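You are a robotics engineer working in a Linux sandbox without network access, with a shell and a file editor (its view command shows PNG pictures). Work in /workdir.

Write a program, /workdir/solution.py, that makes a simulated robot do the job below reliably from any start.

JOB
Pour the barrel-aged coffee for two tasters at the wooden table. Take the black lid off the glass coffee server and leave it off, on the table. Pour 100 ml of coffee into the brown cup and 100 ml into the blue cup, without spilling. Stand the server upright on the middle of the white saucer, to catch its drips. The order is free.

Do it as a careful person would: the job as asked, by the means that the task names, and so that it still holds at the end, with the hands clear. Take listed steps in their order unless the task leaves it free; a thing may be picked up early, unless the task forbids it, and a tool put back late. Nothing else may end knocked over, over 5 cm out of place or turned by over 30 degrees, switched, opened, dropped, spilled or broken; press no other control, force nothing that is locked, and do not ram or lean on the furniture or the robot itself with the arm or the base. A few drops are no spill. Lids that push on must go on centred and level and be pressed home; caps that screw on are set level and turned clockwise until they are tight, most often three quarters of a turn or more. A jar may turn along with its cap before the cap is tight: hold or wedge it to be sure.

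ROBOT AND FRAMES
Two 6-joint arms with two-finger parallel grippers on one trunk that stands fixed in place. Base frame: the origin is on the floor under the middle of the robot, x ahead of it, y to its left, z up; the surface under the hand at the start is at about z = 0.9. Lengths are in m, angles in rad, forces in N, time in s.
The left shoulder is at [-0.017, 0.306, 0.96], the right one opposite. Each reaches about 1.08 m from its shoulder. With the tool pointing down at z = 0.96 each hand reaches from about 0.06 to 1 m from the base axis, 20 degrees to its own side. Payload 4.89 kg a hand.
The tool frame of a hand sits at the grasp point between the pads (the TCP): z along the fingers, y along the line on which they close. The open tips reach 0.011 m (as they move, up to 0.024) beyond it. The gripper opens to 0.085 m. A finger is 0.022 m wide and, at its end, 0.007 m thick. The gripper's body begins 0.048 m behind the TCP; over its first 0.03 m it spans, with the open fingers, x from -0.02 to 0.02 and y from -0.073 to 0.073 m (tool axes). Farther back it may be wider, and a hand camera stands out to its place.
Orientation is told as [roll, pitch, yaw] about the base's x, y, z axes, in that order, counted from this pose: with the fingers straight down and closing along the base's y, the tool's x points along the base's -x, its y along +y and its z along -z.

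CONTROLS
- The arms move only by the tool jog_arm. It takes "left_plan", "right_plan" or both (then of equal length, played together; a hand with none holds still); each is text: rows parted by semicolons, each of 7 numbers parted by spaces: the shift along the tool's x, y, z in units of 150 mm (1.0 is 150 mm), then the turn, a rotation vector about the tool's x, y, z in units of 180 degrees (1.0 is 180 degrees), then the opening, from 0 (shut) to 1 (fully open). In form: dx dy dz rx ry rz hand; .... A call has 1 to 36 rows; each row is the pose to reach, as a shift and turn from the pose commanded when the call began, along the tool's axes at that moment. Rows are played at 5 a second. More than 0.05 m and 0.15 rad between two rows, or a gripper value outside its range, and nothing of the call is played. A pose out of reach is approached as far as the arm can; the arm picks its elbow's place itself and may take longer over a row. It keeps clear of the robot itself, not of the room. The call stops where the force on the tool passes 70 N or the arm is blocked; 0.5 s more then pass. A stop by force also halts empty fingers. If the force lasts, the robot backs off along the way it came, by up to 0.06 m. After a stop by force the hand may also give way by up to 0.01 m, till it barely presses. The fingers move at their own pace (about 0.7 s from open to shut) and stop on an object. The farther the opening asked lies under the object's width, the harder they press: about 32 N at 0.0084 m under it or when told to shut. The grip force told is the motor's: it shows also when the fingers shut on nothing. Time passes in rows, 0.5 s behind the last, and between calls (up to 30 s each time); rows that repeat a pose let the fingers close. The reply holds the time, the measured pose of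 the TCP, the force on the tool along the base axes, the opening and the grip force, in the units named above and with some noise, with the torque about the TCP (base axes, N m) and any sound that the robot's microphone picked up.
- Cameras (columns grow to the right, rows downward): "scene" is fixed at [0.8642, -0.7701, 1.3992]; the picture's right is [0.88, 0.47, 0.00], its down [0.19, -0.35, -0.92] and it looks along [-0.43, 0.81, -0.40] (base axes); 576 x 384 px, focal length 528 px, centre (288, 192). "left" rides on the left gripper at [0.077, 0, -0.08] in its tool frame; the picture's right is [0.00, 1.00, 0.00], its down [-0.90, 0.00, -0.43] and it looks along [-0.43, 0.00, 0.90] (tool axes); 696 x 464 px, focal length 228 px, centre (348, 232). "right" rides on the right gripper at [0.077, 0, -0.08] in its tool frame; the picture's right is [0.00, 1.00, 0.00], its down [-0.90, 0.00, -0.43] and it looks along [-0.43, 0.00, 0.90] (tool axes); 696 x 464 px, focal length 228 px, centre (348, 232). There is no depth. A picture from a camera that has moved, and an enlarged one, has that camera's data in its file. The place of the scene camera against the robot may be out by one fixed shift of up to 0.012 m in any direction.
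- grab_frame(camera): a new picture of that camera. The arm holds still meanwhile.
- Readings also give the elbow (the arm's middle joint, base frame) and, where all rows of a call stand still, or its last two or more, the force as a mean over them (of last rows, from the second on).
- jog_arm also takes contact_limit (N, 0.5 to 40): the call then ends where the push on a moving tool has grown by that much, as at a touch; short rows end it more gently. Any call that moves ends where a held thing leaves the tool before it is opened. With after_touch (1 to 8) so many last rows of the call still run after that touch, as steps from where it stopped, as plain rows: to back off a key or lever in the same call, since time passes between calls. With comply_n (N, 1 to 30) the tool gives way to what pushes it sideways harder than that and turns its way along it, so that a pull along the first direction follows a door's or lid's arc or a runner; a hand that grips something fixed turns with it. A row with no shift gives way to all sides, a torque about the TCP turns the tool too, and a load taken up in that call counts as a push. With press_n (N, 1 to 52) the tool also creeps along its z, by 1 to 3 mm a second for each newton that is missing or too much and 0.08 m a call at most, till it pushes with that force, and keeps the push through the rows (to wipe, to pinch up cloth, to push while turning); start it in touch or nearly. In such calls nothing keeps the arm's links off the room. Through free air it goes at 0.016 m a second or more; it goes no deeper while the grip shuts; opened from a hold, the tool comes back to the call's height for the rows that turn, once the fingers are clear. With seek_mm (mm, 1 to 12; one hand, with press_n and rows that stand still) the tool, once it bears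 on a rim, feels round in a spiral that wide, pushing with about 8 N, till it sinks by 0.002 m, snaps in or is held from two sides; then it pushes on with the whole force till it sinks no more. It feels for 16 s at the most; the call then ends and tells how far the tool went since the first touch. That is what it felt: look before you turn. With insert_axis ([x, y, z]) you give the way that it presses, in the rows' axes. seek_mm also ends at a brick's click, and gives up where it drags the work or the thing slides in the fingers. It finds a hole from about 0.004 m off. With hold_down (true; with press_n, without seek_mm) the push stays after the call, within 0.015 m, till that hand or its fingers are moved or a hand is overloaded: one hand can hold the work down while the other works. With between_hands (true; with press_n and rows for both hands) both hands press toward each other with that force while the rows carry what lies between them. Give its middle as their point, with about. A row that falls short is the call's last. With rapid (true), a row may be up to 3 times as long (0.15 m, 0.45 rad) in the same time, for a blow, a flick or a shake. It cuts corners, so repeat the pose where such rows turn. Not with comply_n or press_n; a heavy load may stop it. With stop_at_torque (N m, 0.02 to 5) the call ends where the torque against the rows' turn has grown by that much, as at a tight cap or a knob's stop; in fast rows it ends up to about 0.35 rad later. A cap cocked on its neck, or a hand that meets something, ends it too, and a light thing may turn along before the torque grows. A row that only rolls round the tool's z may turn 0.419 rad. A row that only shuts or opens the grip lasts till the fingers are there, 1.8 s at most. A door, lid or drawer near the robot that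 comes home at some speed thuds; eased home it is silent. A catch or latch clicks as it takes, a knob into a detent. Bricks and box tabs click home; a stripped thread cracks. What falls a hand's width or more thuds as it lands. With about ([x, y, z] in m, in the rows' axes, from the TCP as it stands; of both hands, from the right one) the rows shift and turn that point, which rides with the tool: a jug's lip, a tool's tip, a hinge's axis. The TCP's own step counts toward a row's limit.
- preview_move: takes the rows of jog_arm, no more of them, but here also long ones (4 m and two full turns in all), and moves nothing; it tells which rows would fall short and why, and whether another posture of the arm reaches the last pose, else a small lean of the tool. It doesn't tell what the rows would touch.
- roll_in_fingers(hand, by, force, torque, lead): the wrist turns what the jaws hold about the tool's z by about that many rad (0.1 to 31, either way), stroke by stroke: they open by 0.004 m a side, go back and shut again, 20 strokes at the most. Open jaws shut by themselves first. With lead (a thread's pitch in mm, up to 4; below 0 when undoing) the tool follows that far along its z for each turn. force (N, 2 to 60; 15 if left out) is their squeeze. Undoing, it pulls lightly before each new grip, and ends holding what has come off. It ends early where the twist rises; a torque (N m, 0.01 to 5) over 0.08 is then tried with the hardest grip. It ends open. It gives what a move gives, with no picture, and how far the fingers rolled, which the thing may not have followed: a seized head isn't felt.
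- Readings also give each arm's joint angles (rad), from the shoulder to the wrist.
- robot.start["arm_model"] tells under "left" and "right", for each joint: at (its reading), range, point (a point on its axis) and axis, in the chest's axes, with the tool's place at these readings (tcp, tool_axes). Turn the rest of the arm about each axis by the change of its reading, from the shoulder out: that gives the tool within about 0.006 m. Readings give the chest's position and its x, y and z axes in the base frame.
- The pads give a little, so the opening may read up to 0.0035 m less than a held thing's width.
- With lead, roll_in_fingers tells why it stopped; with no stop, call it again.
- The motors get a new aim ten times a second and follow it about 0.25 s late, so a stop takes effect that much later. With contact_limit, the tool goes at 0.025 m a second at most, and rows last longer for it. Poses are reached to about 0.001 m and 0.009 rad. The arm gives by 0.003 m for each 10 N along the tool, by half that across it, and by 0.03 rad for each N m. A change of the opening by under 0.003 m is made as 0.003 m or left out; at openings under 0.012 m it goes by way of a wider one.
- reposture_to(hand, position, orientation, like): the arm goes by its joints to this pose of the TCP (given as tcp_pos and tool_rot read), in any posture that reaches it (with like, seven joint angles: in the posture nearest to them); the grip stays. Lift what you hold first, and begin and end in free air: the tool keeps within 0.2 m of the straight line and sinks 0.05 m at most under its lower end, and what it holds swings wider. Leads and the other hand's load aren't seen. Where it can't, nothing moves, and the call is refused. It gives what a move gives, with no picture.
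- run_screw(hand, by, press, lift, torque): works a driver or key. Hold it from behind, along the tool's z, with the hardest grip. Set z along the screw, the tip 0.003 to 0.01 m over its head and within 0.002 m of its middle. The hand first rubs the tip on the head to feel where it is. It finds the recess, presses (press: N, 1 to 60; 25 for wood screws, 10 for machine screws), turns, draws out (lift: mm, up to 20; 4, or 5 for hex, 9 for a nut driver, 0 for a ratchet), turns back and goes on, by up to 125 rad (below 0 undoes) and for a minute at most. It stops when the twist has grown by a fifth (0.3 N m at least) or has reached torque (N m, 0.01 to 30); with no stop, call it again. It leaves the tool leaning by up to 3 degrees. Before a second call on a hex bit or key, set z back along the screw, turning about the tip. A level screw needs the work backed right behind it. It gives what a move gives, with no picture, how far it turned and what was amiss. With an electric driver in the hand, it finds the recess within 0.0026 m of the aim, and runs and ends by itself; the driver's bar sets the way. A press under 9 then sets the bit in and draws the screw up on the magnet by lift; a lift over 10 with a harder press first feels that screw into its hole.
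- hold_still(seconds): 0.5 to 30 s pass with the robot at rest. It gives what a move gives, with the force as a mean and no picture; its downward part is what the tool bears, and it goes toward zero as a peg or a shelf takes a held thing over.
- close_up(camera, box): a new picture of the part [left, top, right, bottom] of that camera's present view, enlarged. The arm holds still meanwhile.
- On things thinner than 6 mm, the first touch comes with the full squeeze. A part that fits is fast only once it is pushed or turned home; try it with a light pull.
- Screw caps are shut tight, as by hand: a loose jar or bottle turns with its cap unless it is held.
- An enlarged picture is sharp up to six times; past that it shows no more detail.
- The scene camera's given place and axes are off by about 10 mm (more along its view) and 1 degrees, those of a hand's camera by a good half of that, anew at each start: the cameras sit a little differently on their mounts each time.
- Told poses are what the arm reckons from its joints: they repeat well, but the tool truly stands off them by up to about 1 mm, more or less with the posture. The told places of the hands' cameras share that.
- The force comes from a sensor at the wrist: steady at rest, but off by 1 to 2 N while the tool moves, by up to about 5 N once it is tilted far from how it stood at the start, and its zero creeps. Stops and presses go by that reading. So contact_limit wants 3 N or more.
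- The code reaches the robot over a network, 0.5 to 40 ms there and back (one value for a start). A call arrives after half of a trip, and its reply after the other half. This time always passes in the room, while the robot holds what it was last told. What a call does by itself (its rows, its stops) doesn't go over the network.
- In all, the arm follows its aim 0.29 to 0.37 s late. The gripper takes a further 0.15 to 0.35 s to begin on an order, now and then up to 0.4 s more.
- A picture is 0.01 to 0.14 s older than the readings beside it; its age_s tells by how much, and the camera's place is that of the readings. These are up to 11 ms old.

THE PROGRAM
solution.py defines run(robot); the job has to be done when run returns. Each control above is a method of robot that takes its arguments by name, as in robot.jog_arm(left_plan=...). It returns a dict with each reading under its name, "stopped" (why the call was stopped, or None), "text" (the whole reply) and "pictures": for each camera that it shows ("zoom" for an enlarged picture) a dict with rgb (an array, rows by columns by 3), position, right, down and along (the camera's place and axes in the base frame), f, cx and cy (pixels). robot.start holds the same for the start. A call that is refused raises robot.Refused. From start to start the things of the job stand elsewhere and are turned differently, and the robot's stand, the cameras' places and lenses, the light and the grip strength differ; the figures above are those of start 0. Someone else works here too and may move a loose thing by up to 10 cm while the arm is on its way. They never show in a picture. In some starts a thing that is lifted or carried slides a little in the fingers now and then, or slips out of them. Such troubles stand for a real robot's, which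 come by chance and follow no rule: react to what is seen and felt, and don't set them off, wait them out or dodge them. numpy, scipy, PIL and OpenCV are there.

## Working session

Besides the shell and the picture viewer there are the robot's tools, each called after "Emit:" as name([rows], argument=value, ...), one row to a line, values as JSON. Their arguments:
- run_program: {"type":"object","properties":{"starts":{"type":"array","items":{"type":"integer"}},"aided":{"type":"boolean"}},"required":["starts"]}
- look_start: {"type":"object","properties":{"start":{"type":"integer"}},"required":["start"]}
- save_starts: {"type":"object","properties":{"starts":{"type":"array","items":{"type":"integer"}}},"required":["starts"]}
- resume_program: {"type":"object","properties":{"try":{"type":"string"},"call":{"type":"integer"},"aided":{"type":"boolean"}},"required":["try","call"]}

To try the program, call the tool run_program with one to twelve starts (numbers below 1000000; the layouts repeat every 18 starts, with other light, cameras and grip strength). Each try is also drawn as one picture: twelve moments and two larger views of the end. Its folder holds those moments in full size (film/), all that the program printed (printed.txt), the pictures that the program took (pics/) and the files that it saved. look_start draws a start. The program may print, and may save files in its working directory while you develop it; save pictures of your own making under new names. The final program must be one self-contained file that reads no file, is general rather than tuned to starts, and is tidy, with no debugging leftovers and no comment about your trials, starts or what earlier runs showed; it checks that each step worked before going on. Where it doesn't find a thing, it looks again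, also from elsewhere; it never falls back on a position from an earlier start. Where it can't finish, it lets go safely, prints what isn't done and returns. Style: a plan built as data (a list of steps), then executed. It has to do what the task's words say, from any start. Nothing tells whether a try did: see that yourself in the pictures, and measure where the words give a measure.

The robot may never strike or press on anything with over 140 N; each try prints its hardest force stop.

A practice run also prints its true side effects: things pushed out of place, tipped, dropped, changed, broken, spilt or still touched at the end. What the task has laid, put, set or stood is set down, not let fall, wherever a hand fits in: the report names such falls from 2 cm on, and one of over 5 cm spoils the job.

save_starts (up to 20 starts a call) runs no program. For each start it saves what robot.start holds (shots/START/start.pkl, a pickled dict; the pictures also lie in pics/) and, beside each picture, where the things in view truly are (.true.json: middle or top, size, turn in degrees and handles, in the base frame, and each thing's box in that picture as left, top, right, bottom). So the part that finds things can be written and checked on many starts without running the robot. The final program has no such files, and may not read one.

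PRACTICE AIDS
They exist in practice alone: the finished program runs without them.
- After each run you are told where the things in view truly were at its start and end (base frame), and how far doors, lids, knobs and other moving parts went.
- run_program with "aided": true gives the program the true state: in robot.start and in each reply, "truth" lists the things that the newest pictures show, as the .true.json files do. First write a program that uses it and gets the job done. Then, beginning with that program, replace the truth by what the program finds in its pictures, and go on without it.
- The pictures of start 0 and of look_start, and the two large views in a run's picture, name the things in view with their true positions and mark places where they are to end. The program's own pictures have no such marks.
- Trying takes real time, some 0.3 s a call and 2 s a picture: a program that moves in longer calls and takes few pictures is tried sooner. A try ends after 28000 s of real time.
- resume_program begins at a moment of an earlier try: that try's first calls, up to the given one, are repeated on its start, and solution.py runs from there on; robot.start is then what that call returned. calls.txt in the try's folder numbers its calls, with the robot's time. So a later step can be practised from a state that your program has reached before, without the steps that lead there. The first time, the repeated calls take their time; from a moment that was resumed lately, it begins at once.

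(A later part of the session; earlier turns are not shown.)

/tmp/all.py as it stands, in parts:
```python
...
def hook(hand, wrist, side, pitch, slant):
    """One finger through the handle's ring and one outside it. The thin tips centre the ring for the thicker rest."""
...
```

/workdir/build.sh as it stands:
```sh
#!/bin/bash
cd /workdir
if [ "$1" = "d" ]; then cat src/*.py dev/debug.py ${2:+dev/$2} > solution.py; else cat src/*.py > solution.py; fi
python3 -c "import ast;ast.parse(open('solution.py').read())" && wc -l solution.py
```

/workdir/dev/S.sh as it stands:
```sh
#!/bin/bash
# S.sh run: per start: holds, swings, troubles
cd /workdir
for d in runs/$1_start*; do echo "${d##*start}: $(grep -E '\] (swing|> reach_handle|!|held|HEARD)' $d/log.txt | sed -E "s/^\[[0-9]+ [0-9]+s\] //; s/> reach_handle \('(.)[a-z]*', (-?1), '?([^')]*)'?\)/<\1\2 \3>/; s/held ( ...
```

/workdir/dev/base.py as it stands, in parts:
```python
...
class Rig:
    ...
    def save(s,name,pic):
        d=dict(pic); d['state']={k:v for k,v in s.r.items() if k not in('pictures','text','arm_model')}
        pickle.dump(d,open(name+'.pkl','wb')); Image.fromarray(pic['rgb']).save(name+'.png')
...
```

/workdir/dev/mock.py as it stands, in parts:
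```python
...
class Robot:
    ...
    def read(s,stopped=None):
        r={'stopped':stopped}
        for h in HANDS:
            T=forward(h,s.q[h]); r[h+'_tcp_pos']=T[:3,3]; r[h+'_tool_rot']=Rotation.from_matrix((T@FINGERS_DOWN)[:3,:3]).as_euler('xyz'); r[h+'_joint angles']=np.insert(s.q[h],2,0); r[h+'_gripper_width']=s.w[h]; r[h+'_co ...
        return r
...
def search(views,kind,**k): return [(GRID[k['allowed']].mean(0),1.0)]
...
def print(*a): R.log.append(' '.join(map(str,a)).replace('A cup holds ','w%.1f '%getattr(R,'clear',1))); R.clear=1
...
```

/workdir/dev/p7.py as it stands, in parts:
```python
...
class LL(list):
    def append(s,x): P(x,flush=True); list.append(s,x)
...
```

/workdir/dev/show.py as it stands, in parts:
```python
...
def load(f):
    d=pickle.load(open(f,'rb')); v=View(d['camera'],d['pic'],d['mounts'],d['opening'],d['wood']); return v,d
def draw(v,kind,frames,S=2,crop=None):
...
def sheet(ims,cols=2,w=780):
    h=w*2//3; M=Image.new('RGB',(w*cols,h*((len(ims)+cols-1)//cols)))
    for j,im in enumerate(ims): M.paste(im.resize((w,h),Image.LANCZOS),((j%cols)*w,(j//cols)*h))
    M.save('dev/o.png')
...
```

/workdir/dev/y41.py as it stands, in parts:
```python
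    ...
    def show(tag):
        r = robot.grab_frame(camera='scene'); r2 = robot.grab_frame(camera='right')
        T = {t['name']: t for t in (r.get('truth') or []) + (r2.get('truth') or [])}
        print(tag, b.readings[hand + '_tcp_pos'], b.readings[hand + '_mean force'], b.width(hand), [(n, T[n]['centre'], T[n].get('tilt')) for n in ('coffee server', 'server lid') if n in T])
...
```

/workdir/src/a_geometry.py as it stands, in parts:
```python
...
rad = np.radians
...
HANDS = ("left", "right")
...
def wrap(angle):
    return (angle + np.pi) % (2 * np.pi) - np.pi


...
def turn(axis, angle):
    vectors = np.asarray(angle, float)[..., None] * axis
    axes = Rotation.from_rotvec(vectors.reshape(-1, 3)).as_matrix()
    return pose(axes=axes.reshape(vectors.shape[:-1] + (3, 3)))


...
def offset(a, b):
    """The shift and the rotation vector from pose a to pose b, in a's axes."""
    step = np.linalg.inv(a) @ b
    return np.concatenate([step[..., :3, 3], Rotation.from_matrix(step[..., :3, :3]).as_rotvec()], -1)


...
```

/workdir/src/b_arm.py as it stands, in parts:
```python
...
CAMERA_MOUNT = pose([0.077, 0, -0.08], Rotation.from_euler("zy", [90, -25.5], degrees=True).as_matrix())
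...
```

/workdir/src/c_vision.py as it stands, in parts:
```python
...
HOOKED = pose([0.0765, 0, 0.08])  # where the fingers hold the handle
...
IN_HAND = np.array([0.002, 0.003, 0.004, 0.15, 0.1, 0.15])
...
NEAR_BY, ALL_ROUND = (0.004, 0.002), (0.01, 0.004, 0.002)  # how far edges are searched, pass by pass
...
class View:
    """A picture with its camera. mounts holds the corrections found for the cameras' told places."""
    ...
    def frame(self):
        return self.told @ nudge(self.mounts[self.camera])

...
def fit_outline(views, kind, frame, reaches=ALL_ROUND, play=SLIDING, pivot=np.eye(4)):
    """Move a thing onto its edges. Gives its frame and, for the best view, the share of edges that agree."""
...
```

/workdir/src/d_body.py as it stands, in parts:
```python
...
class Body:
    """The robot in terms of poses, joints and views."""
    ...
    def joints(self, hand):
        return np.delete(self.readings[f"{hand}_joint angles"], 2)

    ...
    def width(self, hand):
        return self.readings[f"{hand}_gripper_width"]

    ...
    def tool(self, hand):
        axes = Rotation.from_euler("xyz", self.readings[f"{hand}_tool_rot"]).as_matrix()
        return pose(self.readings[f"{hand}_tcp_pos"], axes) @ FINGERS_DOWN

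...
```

View /workdir/dev/o.png

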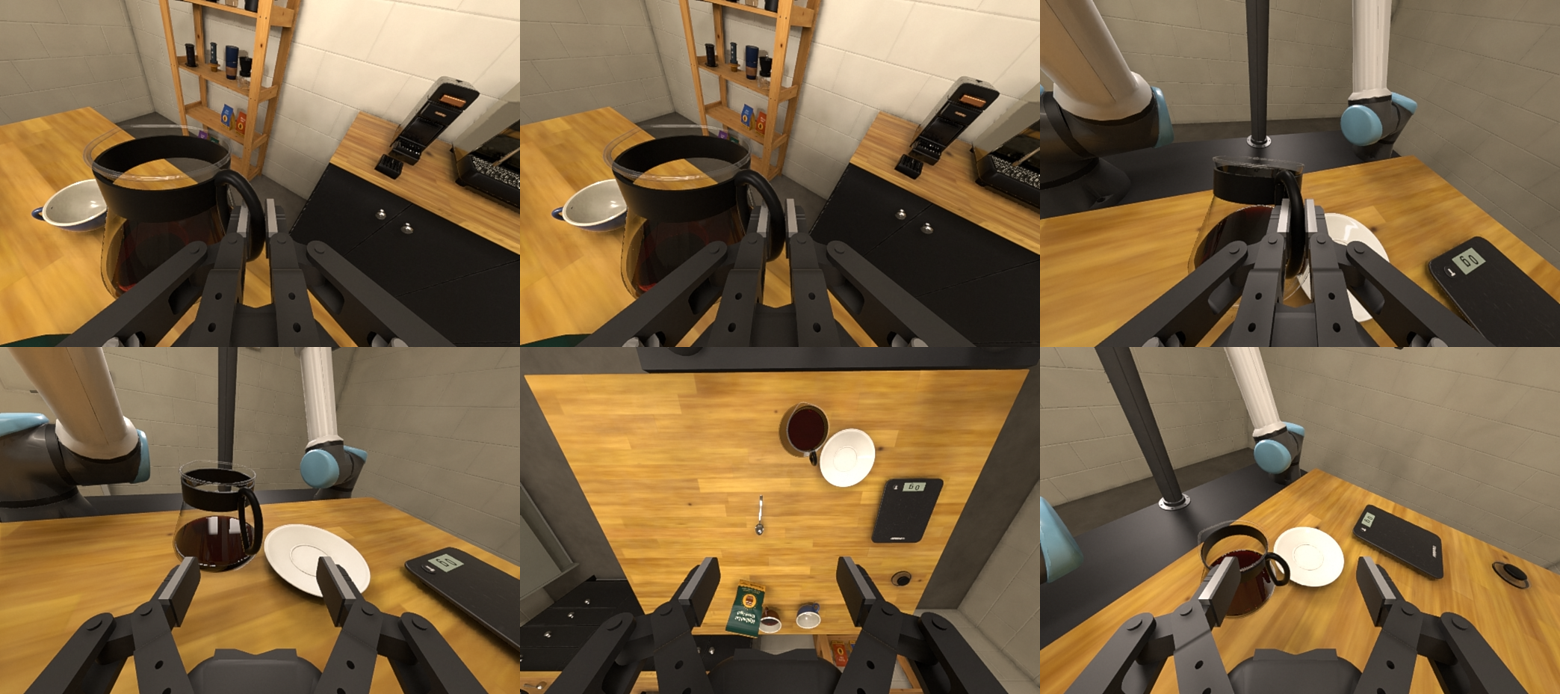

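```bash
cd /workdir && python3 - <<'E'
import glob,re,collections,numpy as np
H=collections.defaultdict(list)
for f in sorted(glob.glob('runs/0[34]*/log.txt')):
    run=f.split('/')[1]
    if int(run[:3])<33: continue
    cur=None
    for l in open(f):
        m=re.search(r"> reach_handle \('(\w)\w+', (-?1), '([+-]1)/p(\d+)/s(\d+)'",l)
        if m: cur=[run,m.group(1)+m.group(2),[]]; H[(int(m.group(5)),int(m.group(4)))].append(cur)
        elif '> reach_handle' in l: cur=None
        m=re.search(r'\] swing ([\d.inf]+)',l)
        if m and cur: cur[2].append(float(m.group(1)))
for k in sorted(H):
    mx=np.array([max(c[2]) for c in H[k] if c[2]])
    print('slant/pitch',k,'n',len(mx),'>13:',(mx>13).sum(),'inf',np.isinf(mx).sum(),'median %.1f'%np.median(mx), [ (c[0][:3],int(c[0].split('start')[1])%18) for c in H[k] if c[2] and max(c[2])>13])
E
for r in 03[5-9] 04[0-6]; do for d in runs/${r}_start*; do n=${d##*start}; [ -f $d/log.txt ] && [ $((n%18)) = 11 ] && echo -n "${d:5:3} " && W=600 dev/S.sh ${d:5:3} | grep "^$n:"; done; done
```

```text
slant/pitch (0, 8) n 12 >13: 0 inf 0 median 3.5 []
slant/pitch (0, 16) n 17 >13: 3 inf 0 median 9.6 [('037', 13), ('037', 13), ('037', 0)]
slant/pitch (0, 23) n 7 >13: 0 inf 0 median 3.5 []
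slant/pitch (6, 8) n 35 >13: 0 inf 0 median 6.8 []
slant/pitch (6, 16) n 54 >13: 3 inf 1 median 6.8 [('041', 6), ('046', 9), ('046', 0)]
slant/pitch (6, 23) n 24 >13: 3 inf 2 median 4.9 [('040', 10), ('041', 6), ('041', 6)]
slant/pitch (12, 0) n 1 >13: 0 inf 0 median 6.8 []
slant/pitch (12, 8) n 2 >13: 0 inf 0 median 1.3 []
slant/pitch (12, 16) n 6 >13: 1 inf 0 median 5.3 [('037', 1)]
slant/pitch (12, 23) n 13 >13: 1 inf 0 median 4.8 [('046', 17)]
slant/pitch (12, 30) n 1 >13: 0 inf 0 median 1.3 []
slant/pitch (18, 0) n 5 >13: 0 inf 0 median 2.4 []
slant/pitch (18, 16) n 4 >13: 1 inf 0 median 9.6 [('041', 11)]
037 47: HEARD pop <l1 None> <r-1 +1/p8/s0> r0.44 T0 s1.0; r0.43 T1 s1.9; ! carry: no clear way for the server ! carry: no clear way for the server r0.40 T0 s1.1; <l1 -1/p16/s12> l0.53 T0 s1.3; l0.31 T0 s3.5; l0.51 T1 s1.6; 
040 65: HEARD pop <l1 None> <r-1 -1/p8/s6> r0.52 T0 s3.7; r0.49 T2 s3.1; r0.51 T0 s2.8; r0.45 T1 s3.2; r0.48 T1 s3.2; r0.49 T1 s3.7; r0.57 T3 s4.8; <r-1 -1/p8/s6> r0.60 T0 s3.7; r0.48 T2 s2.6; r0.46 T2 s2.9; r0.48 T2 s3.1; r0.47 T2 s2.2; r0.47 T2 s4.9; r0.48 T2 s2.5; 
041 101: HEARD pop <l1 None> <r-1 +1/p8/s0> r0.61 T1 s2.2; ! carry: no clear way for the server r0.59 T4 s3.6; <r1 +1/p16/s18> r0.63 T6 s7.9; r0.69 T7 s8.3; r0.67 T8 s8.0; r0.61 T8 s8.0; r0.66 T8 s8.1; r0.55 T12 s15.0; 
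041 83: HEARD pop <l1 None> <r-1 +1/p8/s0> r0.63 T0 s2.0; ! carry: no clear way for the server r0.62 T1 s1.8; <r1 +1/p16/s18> r0.67 T0 s1.9; r0.63 T0 s3.1; r0.68 T1 s3.3; r0.65 T1 s3.1; r0.65 T0 s3.1; r0.63 T4 s3.7; 
045 119: HEARD pop ! pick_up_server: no hand reaches to where the server has to go <l1 None> <l-1 -1/p16/s6> l0.32 T0 s4.8; l0.30 T4 s5.1; <r1 +1/p16/s18> r0.40 T2 s4.0; r0.44 T8 s7.8; r0.45 T8 s7.7; r0.43 T8 s7.9; r0.54 T9 s9.1; r0.50 T9 s9.0; <l-1 -1/p16/s6> l0.34 T7 s5.3; l0.30 T0 s5.5; 
046 137: HEARD pop <l1 None> <r-1 +1/p8/s0> r0.45 T0 s1.0; r0.40 T2 s4.6; <r1 +1/p16/s18> r0.44 T0 s2.9; r0.50 T6 s7.7; r0.50 T6 s8.1; r0.48 T6 s8.2; r0.48 T6 s8.2; r0.49 T6 s8.9; r0.41 T9 s10.0; <r1 +1/p16/s12> r0.42 T0 s2.2; r0.48 T3 s5.7; r0.46 T3 s4.3; r0.35 T3 s4.4; 
```

```bash
cd /workdir && sed -n 186,199p runs/047_start1019/calls.txt | tr '\n' ';'; cat > dev/y42.py <<'E'
def run(robot):
    b = Body(robot); hand = 'right'
    r = robot.grab_frame(camera='scene'); r2 = robot.grab_frame(camera='right')
    T = {t['name']: t for t in (r.get('truth') or []) + (r2.get('truth') or [])}
    t = T['coffee server']; tool = b.tool(hand)
    print('tcp', tool[:3, 3], 'z', tool[:3, 2], 'az of z %.1f' % np.degrees(math.atan2(tool[1, 2], tool[0, 2])), 'q', b.joints(hand), b.width(hand))
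    print(t['centre'], 'yaw', t['yaw'], 'tilt', t['tilt'], 'rel %.1f' % np.degrees(wrap(rad(t['yaw']) - math.atan2(tool[1, 2], tool[0, 2]))))
E
./build.sh d y42.py
```

```text
186 364.2 s hold_still;187 364.2 s close_up;188 364.3 s preview_move;189 369.7 s jog_arm;190 369.7 s grab_frame;191 370.6 s grab_frame;192 392.1 s preview_move;193 397.4 s jog_arm;194 399.2 s preview_move;195 405.0 s jog_arm;196 405.0 s preview_move;197 410.8 s jog_arm;198 410.8 s grab_frame;199 411.9 s preview_move;1703 solution.py
```

Emit:
resume_program(try="047_start1019", call=101, aided=true)

```text
start 1019: the program ran to its end; ended at 177 s after 2 calls; force stops 0; side effects: server is still touched; picture: runs/053_start1019/film.png
truly, at the start (base frame, m): coffee server middle [0.907, 0.151, 0.96], turned 152.0 degrees; coffee cup middle [1.002, -0.046, 0.929], turned -35.0 degrees; coffee cup middle [1.03, -0.216, 0.929], turned 11.0 degrees; saucer middle [0.397, 0.02, 0.91], turned 76.0 degrees; kitchen scale tare button middle [0.474, 0.175, 0.919], slid to -0.0 (shut 0.0, open 0.002); kitchen scale middle [0.56, 0.23, 0.909], turned -90.0 degrees; teaspoon middle [0.57, -0.23, 0.907], turned -6.0 degrees
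truly, at the end (base frame, m): coffee server middle [0.708, 0.061, 0.983], turned 163.0 degrees; coffee cup middle [1.002, -0.046, 0.929], turned -35.0 degrees; coffee cup middle [1.03, -0.216, 0.929], turned 11.0 degrees; saucer middle [0.397, 0.02, 0.91], turned 76.0 degrees; server lid middle [0.843, 0.309, 0.911], turned 152.0 degrees; kitchen scale middle [0.56, 0.23, 0.909], turned -90.0 degrees; kitchen scale tare button middle [0.474, 0.175, 0.919], slid to -0.0 (shut 0.0, open 0.002); teaspoon middle [0.57, -0.23, 0.907], turned -6.0 degrees; coffee bag middle [0.892, -0.287, 0.992], turned -109.0 degrees
truly, parts that move: kitchen scale tare button slides from 0 (shut) to 2 (open) mm: -0 at the start, -0 to -0 on the way, -0 at the end
tcp [0.77  0.04  1.006] z [ 0.107  0.94  -0.323] az of z 83.5 q [0.141 0.815 1.37  2.822 0.414 2.082] 0.0109
[0.708, 0.061, 0.983] yaw 163.0 tilt 5 rel 79.5
```

Emit:
resume_program(try="047_start1019", call=191, aided=true)

```text
start 1019: the program ran to its end; ended at 371 s after 2 calls; force stops 0; side effects: server is still touched; picture: runs/054_start1019/film.png
truly, at the start (base frame, m): coffee server middle [0.907, 0.151, 0.96], turned 152.0 degrees; coffee cup middle [1.002, -0.046, 0.929], turned -35.0 degrees; coffee cup middle [1.03, -0.216, 0.929], turned 11.0 degrees; saucer middle [0.397, 0.02, 0.91], turned 76.0 degrees; kitchen scale tare button middle [0.474, 0.175, 0.919], slid to -0.0 (shut 0.0, open 0.002); kitchen scale middle [0.56, 0.23, 0.909], turned -90.0 degrees; teaspoon middle [0.57, -0.23, 0.907], turned -6.0 degrees
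truly, at the end (base frame, m): coffee server middle [1.055, -0.297, 1.113], turned 99.0 degrees; coffee cup middle [1.002, -0.046, 0.929], turned -35.0 degrees; coffee cup middle [1.03, -0.216, 0.929], turned 11.0 degrees; saucer middle [0.397, 0.02, 0.91], turned 76.0 degrees; coffee bag middle [0.892, -0.287, 0.992], turned -109.0 degrees; server lid middle [0.843, 0.309, 0.911], turned 152.0 degrees; teaspoon middle [0.57, -0.23, 0.907], turned -6.0 degrees
truly, parts that move: kitchen scale tare button slides from 0 (shut) to 2 (open) mm: -0 at the start, -0 to -0 on the way, -0 at the end
tcp [ 1.066 -0.36   1.14 ] z [ 0.815  0.478 -0.328] az of z 30.4 q [-0.236  1.042  0.644  2.808  0.857  2.665] 0.0105
[1.055, -0.297, 1.113] yaw 99.0 tilt 10 rel 68.6
```

Emit:
resume_program(try="047_start1019", call=198, aided=true)

```text
start 1019: the program ran to its end; ended at 411 s after 2 calls; force stops 0; side effects: server is still touched; picture: runs/055_start1019/film.png
truly, at the start (base frame, m): coffee server middle [0.907, 0.151, 0.96], turned 152.0 degrees; coffee cup middle [1.002, -0.046, 0.929], turned -35.0 degrees; coffee cup middle [1.03, -0.216, 0.929], turned 11.0 degrees; saucer middle [0.397, 0.02, 0.91], turned 76.0 degrees; kitchen scale tare button middle [0.474, 0.175, 0.919], slid to -0.0 (shut 0.0, open 0.002); kitchen scale middle [0.56, 0.23, 0.909], turned -90.0 degrees; teaspoon middle [0.57, -0.23, 0.907], turned -6.0 degrees
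truly, at the end (base frame, m): coffee server middle [0.355, -0.119, 1.04], turned -142.0 degrees; coffee cup middle [1.002, -0.046, 0.929], turned -35.0 degrees; coffee cup middle [1.03, -0.216, 0.929], turned 11.0 degrees; saucer middle [0.397, 0.02, 0.91], turned 76.0 degrees; teaspoon middle [0.57, -0.23, 0.907], turned -6.0 degrees; kitchen scale tare button middle [0.474, 0.175, 0.919], slid to -0.0 (shut 0.0, open 0.002); kitchen scale middle [0.56, 0.23, 0.909], turned -90.0 degrees
truly, parts that move: kitchen scale tare button slides from 0 (shut) to 2 (open) mm: -0 at the start, -0 to -0 on the way, -0 at the end
tcp [ 0.402 -0.079  1.07 ] z [-0.859  0.401 -0.319] az of z 155.0 q [0.194 0.415 1.438 0.677 0.977 0.052] 0.0105
[0.355, -0.119, 1.04] yaw -142.0 tilt 14 rel 63.0
```

Emit:
resume_program(try="047_start1019", call=193, aided=true)

```text
start 1019: the program ran to its end; ended at 398 s after 2 calls; force stops 0; side effects: server is still touched; picture: runs/056_start1019/film.png
truly, at the start (base frame, m): coffee server middle [0.907, 0.151, 0.96], turned 152.0 degrees; coffee cup middle [1.002, -0.046, 0.929], turned -35.0 degrees; coffee cup middle [1.03, -0.216, 0.929], turned 11.0 degrees; saucer middle [0.397, 0.02, 0.91], turned 76.0 degrees; kitchen scale tare button middle [0.474, 0.175, 0.919], slid to -0.0 (shut 0.0, open 0.002); kitchen scale middle [0.56, 0.23, 0.909], turned -90.0 degrees; teaspoon middle [0.57, -0.23, 0.907], turned -6.0 degrees
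truly, at the end (base frame, m): coffee server middle [1.055, -0.297, 1.113], turned 99.0 degrees; coffee cup middle [1.002, -0.046, 0.929], turned -35.0 degrees; coffee cup middle [1.03, -0.216, 0.929], turned 11.0 degrees; coffee bag middle [0.892, -0.287, 0.992], turned -109.0 degrees; kitchen scale middle [0.56, 0.23, 0.909], turned -90.0 degrees
truly, parts that move: kitchen scale tare button slides from 0 (shut) to 2 (open) mm: -0 at the start, -0 to -0 on the way, -0 at the end
tcp [ 1.066 -0.36   1.141] z [ 0.814  0.479 -0.328] az of z 30.5 q [-0.236  1.04   0.648  2.81   0.857  2.665] 0.0105
[1.055, -0.297, 1.113] yaw 99.0 tilt 10 rel 68.5
```

Emit:
resume_program(try="047_start1019", call=195, aided=true)

```text
start 1019: the program ran to its end; ended at 405 s after 2 calls; force stops 0; side effects: server is still touched; picture: runs/057_start1019/film.png
truly, at the start (base frame, m): coffee server middle [0.907, 0.151, 0.96], turned 152.0 degrees; coffee cup middle [1.002, -0.046, 0.929], turned -35.0 degrees; coffee cup middle [1.03, -0.216, 0.929], turned 11.0 degrees; saucer middle [0.397, 0.02, 0.91], turned 76.0 degrees; kitchen scale tare button middle [0.474, 0.175, 0.919], slid to -0.0 (shut 0.0, open 0.002); kitchen scale middle [0.56, 0.23, 0.909], turned -90.0 degrees; teaspoon middle [0.57, -0.23, 0.907], turned -6.0 degrees
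truly, at the end (base frame, m): coffee server middle [0.677, -0.227, 1.162], turned 152.0 degrees; coffee cup middle [1.002, -0.046, 0.929], turned -35.0 degrees; coffee cup middle [1.03, -0.216, 0.929], turned 11.0 degrees; saucer middle [0.397, 0.02, 0.91], turned 76.0 degrees; coffee bag middle [0.892, -0.287, 0.992], turned -109.0 degrees; teaspoon middle [0.57, -0.23, 0.907], turned -6.0 degrees; kitchen scale middle [0.56, 0.23, 0.909], turned -90.0 degrees
truly, parts that move: kitchen scale tare button slides from 0 (shut) to 2 (open) mm: -0 at the start, -0 to -0 on the way, -0 at the end
tcp [ 0.734 -0.255  1.192] z [ 0.009  0.947 -0.321] az of z 89.4 q [-0.295  0.468  1.119  0.895  0.431  0.654] 0.0105
[0.677, -0.227, 1.162] yaw 152.0 tilt 14 rel 62.6
```

Emit:
resume_program(try="047_start1019", call=206, aided=true)

```text
start 1019: the program ran to its end; ended at 419 s after 2 calls; force stops 0; side effects: server is still touched; picture: runs/058_start1019/film.png
truly, at the start (base frame, m): coffee server middle [0.907, 0.151, 0.96], turned 152.0 degrees; coffee cup middle [1.002, -0.046, 0.929], turned -35.0 degrees; coffee cup middle [1.03, -0.216, 0.929], turned 11.0 degrees; saucer middle [0.397, 0.02, 0.91], turned 76.0 degrees; kitchen scale tare button middle [0.474, 0.175, 0.919], slid to -0.0 (shut 0.0, open 0.002); kitchen scale middle [0.56, 0.23, 0.909], turned -90.0 degrees; teaspoon middle [0.57, -0.23, 0.907], turned -6.0 degrees
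truly, at the end (base frame, m): coffee server middle [0.35, -0.121, 0.96], turned -141.0 degrees; coffee cup middle [1.002, -0.046, 0.929], turned -35.0 degrees; coffee cup middle [1.03, -0.216, 0.929], turned 11.0 degrees; saucer middle [0.397, 0.02, 0.91], turned 76.0 degrees; teaspoon middle [0.57, -0.23, 0.907], turned -6.0 degrees; kitchen scale tare button middle [0.474, 0.175, 0.919], slid to -0.0 (shut 0.0, open 0.002); kitchen scale middle [0.56, 0.23, 0.909], turned -90.0 degrees
truly, parts that move: kitchen scale tare button slides from 0 (shut) to 2 (open) mm: -0 at the start, -0 to -0 on the way, -0 at the end
tcp [ 0.402 -0.081  0.982] z [-0.909  0.402 -0.11 ] az of z 156.1 q [ 0.185  0.616  1.487  0.668  0.972 -0.08 ] 0.0105
[0.35, -0.121, 0.96] yaw -141.0 tilt 0 rel 62.9
```

```bash
cd /workdir && python3 - <<'E'
from PIL import Image
import glob
M=Image.new('RGB',(1560,694))
for j,r in enumerate(['054','056','057']+['055','058']):
    fs=sorted(glob.glob(f'runs/{r}_start1019/pics/*right.png'))
    M.paste(Image.open(fs[-1]).convert('RGB').resize((520,347)),((j%3)*520,(j//3)*347))
M.save('dev/o.png')
E
```

```text
(no output)
```

View /workdir/dev/o.png

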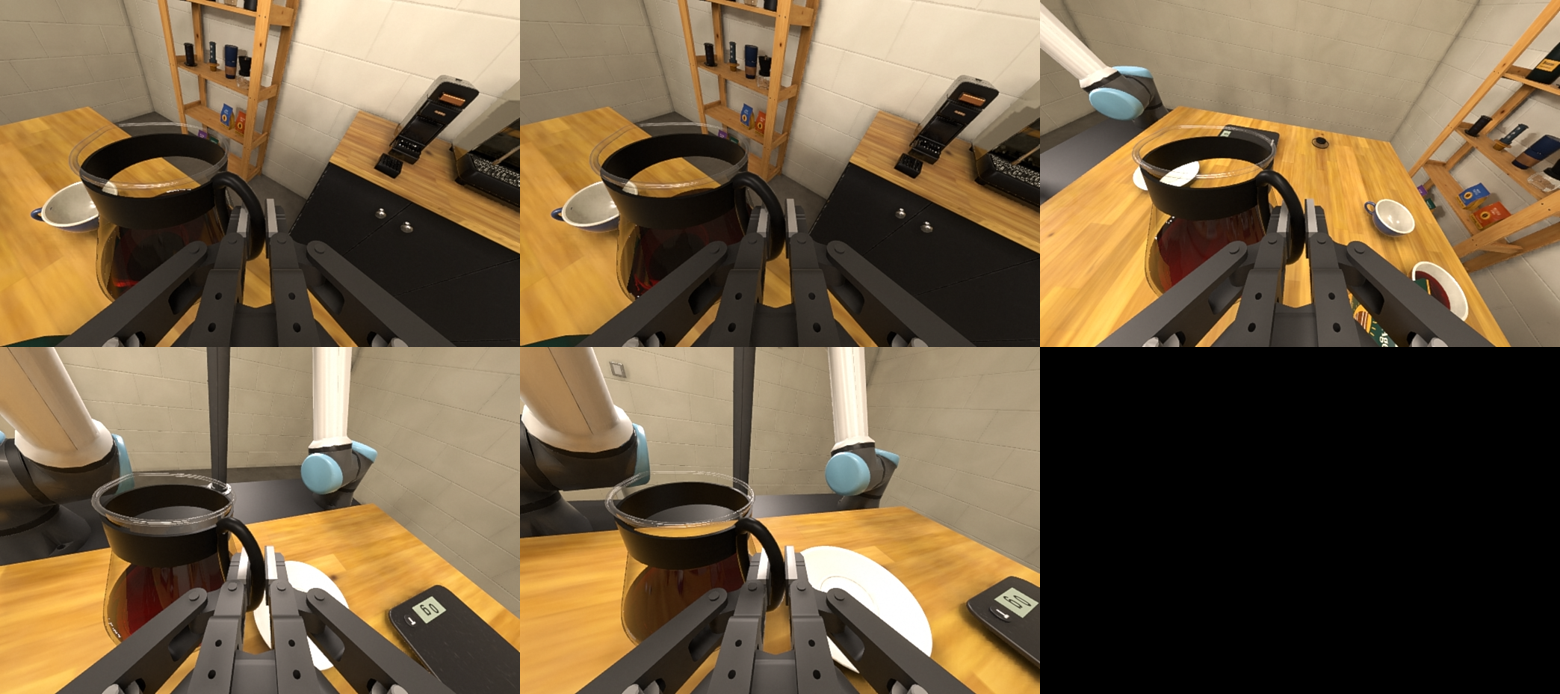

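```bash
cd /workdir && cat > dev/y43.py <<'E'
def run(robot):
    print(robot.start['right_tcp_pos'], robot.start['right_gripper_width'], robot.start['time'])
    robot.grab_frame(camera='right')
E
./build.sh d y43.py; ls runs/055_start1019/pics | tr '\n' ' '; cat runs/055_start1019/pics/*right.json
```

```text
1699 solution.py
232_right.json 232_right.png 233_scene.json 233_scene.png 234_right.json 234_right.png {"position": [0.4424, -0.1119, 1.1681], "right": [0.3665, 0.9155, 0.166], "down": [0.6944, -0.1503, -0.7038], "along": [-0.6193, 0.3732, -0.6907], "f": 228.4, "cx": 348.0, "cy": 232.0, "age_s": 0.045}{"position": [0.4423, -0.1116, 1.1683], "right": [0.366, 0.916, 0.1645], "down": [0.6948, -0.1514, -0.7031], "along": [-0.6191, 0.3716, -0.6918], "f": 228.4, "cx": 348.0, "cy": 232.0, "age_s": 0.048}
```

Emit:
resume_program(try="047_start1019", call=197)

```text
start 1019: the program ran to its end; ended at 411 s after 1 calls; force stops 0; side effects: server is still touched; picture: runs/059_start1019/film.png
truly, at the start (base frame, m): coffee server middle [0.907, 0.151, 0.96], turned 152.0 degrees; coffee cup middle [1.002, -0.046, 0.929], turned -35.0 degrees; coffee cup middle [1.03, -0.216, 0.929], turned 11.0 degrees; saucer middle [0.397, 0.02, 0.91], turned 76.0 degrees; kitchen scale tare button middle [0.474, 0.175, 0.919], slid to -0.0 (shut 0.0, open 0.002); kitchen scale middle [0.56, 0.23, 0.909], turned -90.0 degrees; teaspoon middle [0.57, -0.23, 0.907], turned -6.0 degrees
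truly, at the end (base frame, m): coffee server middle [0.356, -0.123, 1.043], turned -138.0 degrees; coffee cup middle [1.002, -0.046, 0.929], turned -35.0 degrees; coffee cup middle [1.03, -0.216, 0.929], turned 11.0 degrees; saucer middle [0.397, 0.02, 0.91], turned 76.0 degrees; teaspoon middle [0.57, -0.23, 0.907], turned -6.0 degrees; kitchen scale tare button middle [0.474, 0.175, 0.919], slid to -0.0 (shut 0.0, open 0.002); kitchen scale middle [0.56, 0.23, 0.909], turned -90.0 degrees
truly, parts that move: kitchen scale tare button slides from 0 (shut) to 2 (open) mm: -0 at the start, -0 to -0 on the way, -0 at the end
[0.4022, -0.0788, 1.0707] 0.0105 411.2
```

```bash
cd /workdir && export OMP_NUM_THREADS=1 OPENBLAS_NUM_THREADS=1 && cat > dev/z4.py <<'E'
import sys,json,time
sys.argv=sys.argv[:1]
exec(open('dev/show.py').read().split("if __name__")[0])
d='runs/047_start1019'; mounts={h:np.zeros(6) for h in HANDS}
def V(n):
    p=json.load(open(f'{d}/pics/{n}.json')); p['rgb']=np.array(Image.open(f'{d}/pics/{n}.png').convert('RGB'))
    return View('right',p,mounts,0.0105,np.array([185,132,52.]))
ims=[]
for n in ('120_right','220_right','228_right'):
    v=V(n); tool=v.told@np.linalg.inv(CAMERA_MOUNT)
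    h=hook('right',1,1,rad(16),rad(12)); frame=tool@np.linalg.inv(h.grip)
    res=[]; t=time.process_time()
    for roll,yaw in itertools.product(rad(range(-36,37,12)),rad(range(-60,25,12))):
        s=frame@HOOKED@turn(X,roll)@turn(Z,yaw)@np.linalg.inv(HOOKED)
        f,sh=fit_outline([v],'server',s,ALL_ROUND,IN_HAND,HOOKED); m=offset(frame@HOOKED,f@HOOKED); res.append((sh,m,f))
    res.sort(key=lambda r:-r[0]); print(n,time.process_time()-t)
    for sh,m,f in res[:6]: print('  %.2f'%sh,m[:3]*1000,np.degrees(m[3:]),'tilt %.0f'%np.degrees(np.arccos(f[2,2])))
    ims.append(draw(v,'server',[frame,res[0][2]],3,True))
sheet(ims,3,520)
E
python3 dev/z4.py
```

```text
120_right 3.144469977
  0.44 [-0.12 -3.18 -2.61] [-4.41 -3.44 -3.35] tilt 6
  0.44 [ 0.35 -2.94 -3.91] [-3.92 -2.66 -2.95] tilt 6
  0.43 [ 0.12 -3.01 -3.29] [-3.85 -3.1  -3.04] tilt 6
  0.42 [-0.32 -3.77 -2.54] [-4.47 -3.57 -3.94] tilt 6
  0.41 [-0.36 -3.35 -2.94] [-4.47 -3.4  -3.68] tilt 6
  0.30 [-2.94  4.13 -4.44] [ 1.13 -3.7   3.98] tilt 3
220_right 2.994193101
  0.53 [-0.47 -1.08 -5.84] [-11.07  -5.5  -16.62] tilt 13
  0.52 [-0.39 -1.47 -5.56] [-11.08  -5.55 -16.81] tilt 13
  0.37 [-2.72 -3.5  -1.69] [-13.67  -7.57 -20.64] tilt 17
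  0.29 [-1.09 -6.09 -2.94] [-14.59  -5.92 -22.89] tilt 17
  0.22 [ -1.23 -13.28  -4.21] [-39.24  -0.85 -56.18] tilt 39
  0.21 [-0.55 -6.51 -2.7 ] [-25.5   -1.15  -2.91] tilt 27
228_right 2.8753064360000007
  0.16 [  1.89 -20.55  14.48] [-20.33 -15.4  -49.88] tilt 26
  0.16 [ 0.99 -8.43  5.8 ] [-34.02  -9.82 -28.28] tilt 36
  0.16 [-5.15  0.09 -8.71] [-26.7   -5.08 -54.39] tilt 27
  0.15 [-4.55 -3.28  3.16] [-25.21   3.09  -6.25] tilt 27
  0.15 [-1.77  0.53 -6.55] [-38.67   7.39  -3.6 ] tilt 41
  0.15 [-3.1   1.64  0.36] [-27.36 -24.28 -49.39] tilt 37
```

View /workdir/dev/o.png

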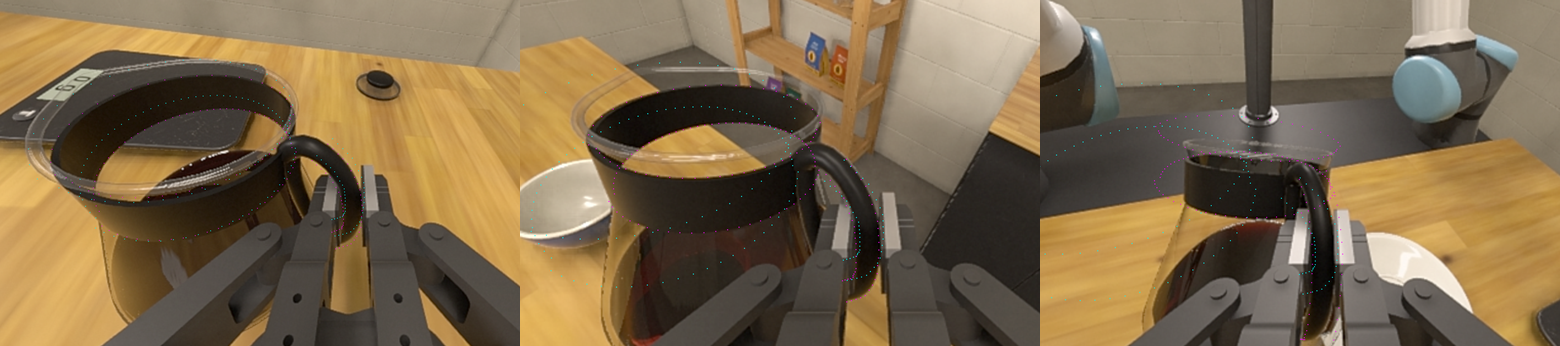

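```bash
cd /workdir && cat dev/mock.py
```

```text
import sys,pickle,glob,time,traceback
src=''.join(open(f).read() for f in sorted(glob.glob('src/*.py'))); exec(compile(src,'all.py','exec')); open('/tmp/all.py','w').write(src)
import linecache; linecache.cache['all.py']=(len(src),None,src.splitlines(True),'all.py')
np.set_printoptions(precision=2,suppress=True,linewidth=200)
L=pickle.load(open('dev/layouts.pkl','rb'))
class Robot:
    class Refused(Exception): pass
    def __init__(s,i):
        st=pickle.load(open(f'shots/{i}/start.pkl','rb')); s.q={h:np.delete(st[h+'_joint angles'],2) for h in HANDS}; s.w={h:0.085 for h in HANDS}; s.start=s.read(); s.n=0; s.mingap=1; s.rows=0
    def read(s,stopped=None):
        r={'stopped':stopped}
        for h in HANDS:
            T=forward(h,s.q[h]); r[h+'_tcp_pos']=T[:3,3]; r[h+'_tool_rot']=Rotation.from_matrix((T@FINGERS_DOWN)[:3,:3]).as_euler('xyz'); r[h+'_joint angles']=np.insert(s.q[h],2,0); r[h+'_gripper_width']=s.w[h]; r[h+'_contact_force']=np.zeros(3)
        return r
    def jog_arm(s,left_plan=None,right_plan=None,contact_limit=None,**k):
        h='left' if left_plan else 'right'; rows=np.array([[float(a) for a in r.split()] for r in (left_plan or right_plan).split(';')]); s.n+=1; s.rows+=len(rows)
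        assert len(rows)<=36
        T0=forward(h,s.q[h]); P=np.array([T0]+[T0@nudge(r[:6]*ROW_UNITS) for r in rows]); d=offset(P[:-1],P[1:])
        assert norm(d[:,:3]).max()<0.05 and norm(d[:,3:]).max()<0.15
        down=contact_limit and P[-1][2,3]<T0[2,3]-0.005 and norm(P[-1][:2,3]-T0[:2,3])<0.003
        if down: P=np.array([T0,up(0.008)@P[-1]])
        for T in P[1:]:
            q=inverse(h,np.sign(s.q[h][4]),T)
            if np.isnan(q[0]): s.log.append('UNREACH:'+','.join(f.name for f in traceback.extract_stack()[-8:-3])+str(s.q[h].round(2))); continue
            if np.abs(q-s.q[h]).max()>1.2: s.log.append('JUMP')
            s.q[h]=q
            j=s.job
            if j.cups:
                sp=replace(j.space(h),posts=j.posts(['server'])); g=float(sp.gap(q))
                if g<0.002 and T[2,3]>0.97:
                    c,r=covering(h,q,sp.opening); gs=[float(post_gap(c[1:],r[1:],p[None])) for p in sp.posts]+[float(ball_gap(c,r,sp.centres,sp.radii)-0.015)]; k=int(np.argmin(gs))
                    s.log.append('near:%s:%s:%.0f'%([f.name for f in traceback.extract_stack() if f.name not in ('call','jog','follow','jog_arm','line','shift')][-1],'self' if gs[k]>g+1e-6 else 'arm' if k==len(sp.posts) else sp.posts[k][:3].round(2),np.floor(g*200)*5))
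                s.mingap=min(s.mingap,g)
        o=rows[-1,6]*0.085; s.w[h]=o if o>0 else (0.045 if s.w[h]>0.04 else 0.011)
        return s.read('as much as was asked' if down else None)
    def preview_move(s,**k): return {'text':'every row is in reach','stopped':None}
    def reposture_to(s,hand,like,**k): s.q[hand]=np.delete(like,2); return s.read()
class FV:
    def __init__(s,cam,eye): s.camera=cam; s.eye=eye; s.wood_colour=np.ones(3)
Body.look=lambda s,h: FV(h,(s.tool(h)@CAMERA_MOUNT)[:3,3]); Body.zoom=lambda s,v,*a:v
fit_outline=lambda views,kind,frame,*a:(frame,1.0)
def search(views,kind,**k): return [(GRID[k['allowed']].mean(0),1.0)]
def coffee_in(view,cup,obs):
    R.clear=min(getattr(R,'clear',1),in_sight(view.eye,far_wall(cup,view.eye,61,np.linspace(0.053,0.029,5)),*obs).all(1).mean())
    j=R.job; key=tuple(cup[:2,3]); t=np.degrees(np.arccos(min(1,j.held_server()[2,2]))) if j.hold else 0
    left=min(R.left,np.interp(t,[40,50,60,65,70,75,80,85,90,95],[640,490,330,260,195,140,90,50,20,0])); R.vol[key]=R.vol.get(key,0)+R.left-left; R.left=left; return R.vol[key]
def identify(s,views):
    l=R.l
    if s.server is None: s.server=standing(*l['server'])
    s.cups=[standing(*c[:2]) for c in l['cups']]; s.saucer=standing(*l['saucer']); B=l['server'][0]>0.7
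    s.bare=(GRID[...,0]>0.2)&(GRID[...,0]<1.2)&((GRID[...,1]<0.39)&(GRID[...,1]>-0.65) if B else (GRID[...,1]>-0.39))
    for n,x,y,a,size in l['other']:
        if 'bag' in n: s.bag=np.array([x,y])
        d=GRID-(x,y); s.bare&=~((abs(d@[np.cos(a),np.sin(a)])<size[0]/2)&(abs(d@[-np.sin(a),np.cos(a)])<size[1]/2))
Scene.identify=identify
_init=Job.__init__
def init(s,r): _init(s,r); r.job=s
Job.__init__=init
def hid(h):
    z=h.grip[:3,2]; g=np.linalg.inv(HOOKED@turn(Y,-rad(10)))@h.grip; z=g[:3,2]
    return '%s%+d/%+d/p%.0f/s%.0f'%(h.hand[0].upper(),h.wrist,np.sign(z[1]),abs(np.degrees(np.arcsin(z[2]))),abs(np.degrees(np.arctan(z[0]/z[1]))))
ID={id(h):hid(h) for h in HOOKS}
fit_held=lambda v,f:(f,1.0); fit_standing=lambda v,f:(f,1.0); spot=lambda v,k,a,**_:standing(*GRID[a].mean(0))
Body.wait=lambda s,t:None; stands_on_middle=lambda *a:True
_lo=Scene.lookouts
def lo(s,*a):
    r=_lo(s,*a); s._sight=r[1][:1].sum(); return r
Scene.lookouts=lo
_w=Scene.watch
def w(s,h,kind,*a):
    r=_w(s,h,kind,*a); R.log.append('%s%.1f'%(kind[0],s._sight)); return r
Scene.watch=w
_ca=Job.carry
def ca(s,f):
    _ca(s,f)
    if f[2,3]>1.005: R.log.append('HIGH%.0f'%(f[2,3]*1000-991))
Job.carry=ca
_sd=Job.set_down
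def sd(s,f,*a): R.log.append('(%.2f,%.2f,%.0f)'%(*f[:2,3],np.degrees(azimuth_of(f)))); _sd(s,f,*a)
Job.set_down=sd
_rh=Job.reach_handle
def rh(s,hold,*a): R.log.append(ID.get(id(hold),'pinch '+hold.hand)); return _rh(s,hold,*a)
Job.reach_handle=rh
import builtins
def print(*a): R.log.append(' '.join(map(str,a)).replace('A cup holds ','w%.1f '%getattr(R,'clear',1))); R.clear=1
def perturbed(l,rng):
    l=pickle.loads(pickle.dumps(l))
    for _ in range(100):
        k=rng.integers(4); d=heading(rng.uniform(0,7))[:2]*rng.uniform(0.05,0.1)
        P=[np.array(l['server'][:2]),*[np.array(c[:2]) for c in l['cups']],np.array(l['saucer'])]; p=P[k]+d
        O=[np.array(o[1:3]) for o in l['other']]
        if min(norm(p-x) for i,x in enumerate(P+O) if i!=k)>0.16 and 0.27<p[0]<1.06 and -0.32<p[1]<0.32:
            if k==0: l['server']=(*p,l['server'][2]+rng.uniform(-0.5,0.5))
            elif k==3: l['saucer']=p
            else: l['cups'][k-1]=(*p,0)
            R.log.append(f'moved {k} to {p}'); return l
    return l
for a in sys.argv[1:]:
    n=int(a); i=n%18; R=Robot(i); R.log=[]; R.l=L[i] if n<18 else perturbed(L[i],np.random.default_rng(n)); R.left=300; R.vol={}; t=time.time()
    try: run(R)
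    except Exception: traceback.print_exc(limit=-3)
    builtins.print(n,'%.0fs calls %d rows %d gap %.0f'%(time.time()-t,R.n,R.rows,R.mingap*1000),*[x for k,x in enumerate(R.log) if k==0 or x!=R.log[k-1]],flush=True)
```

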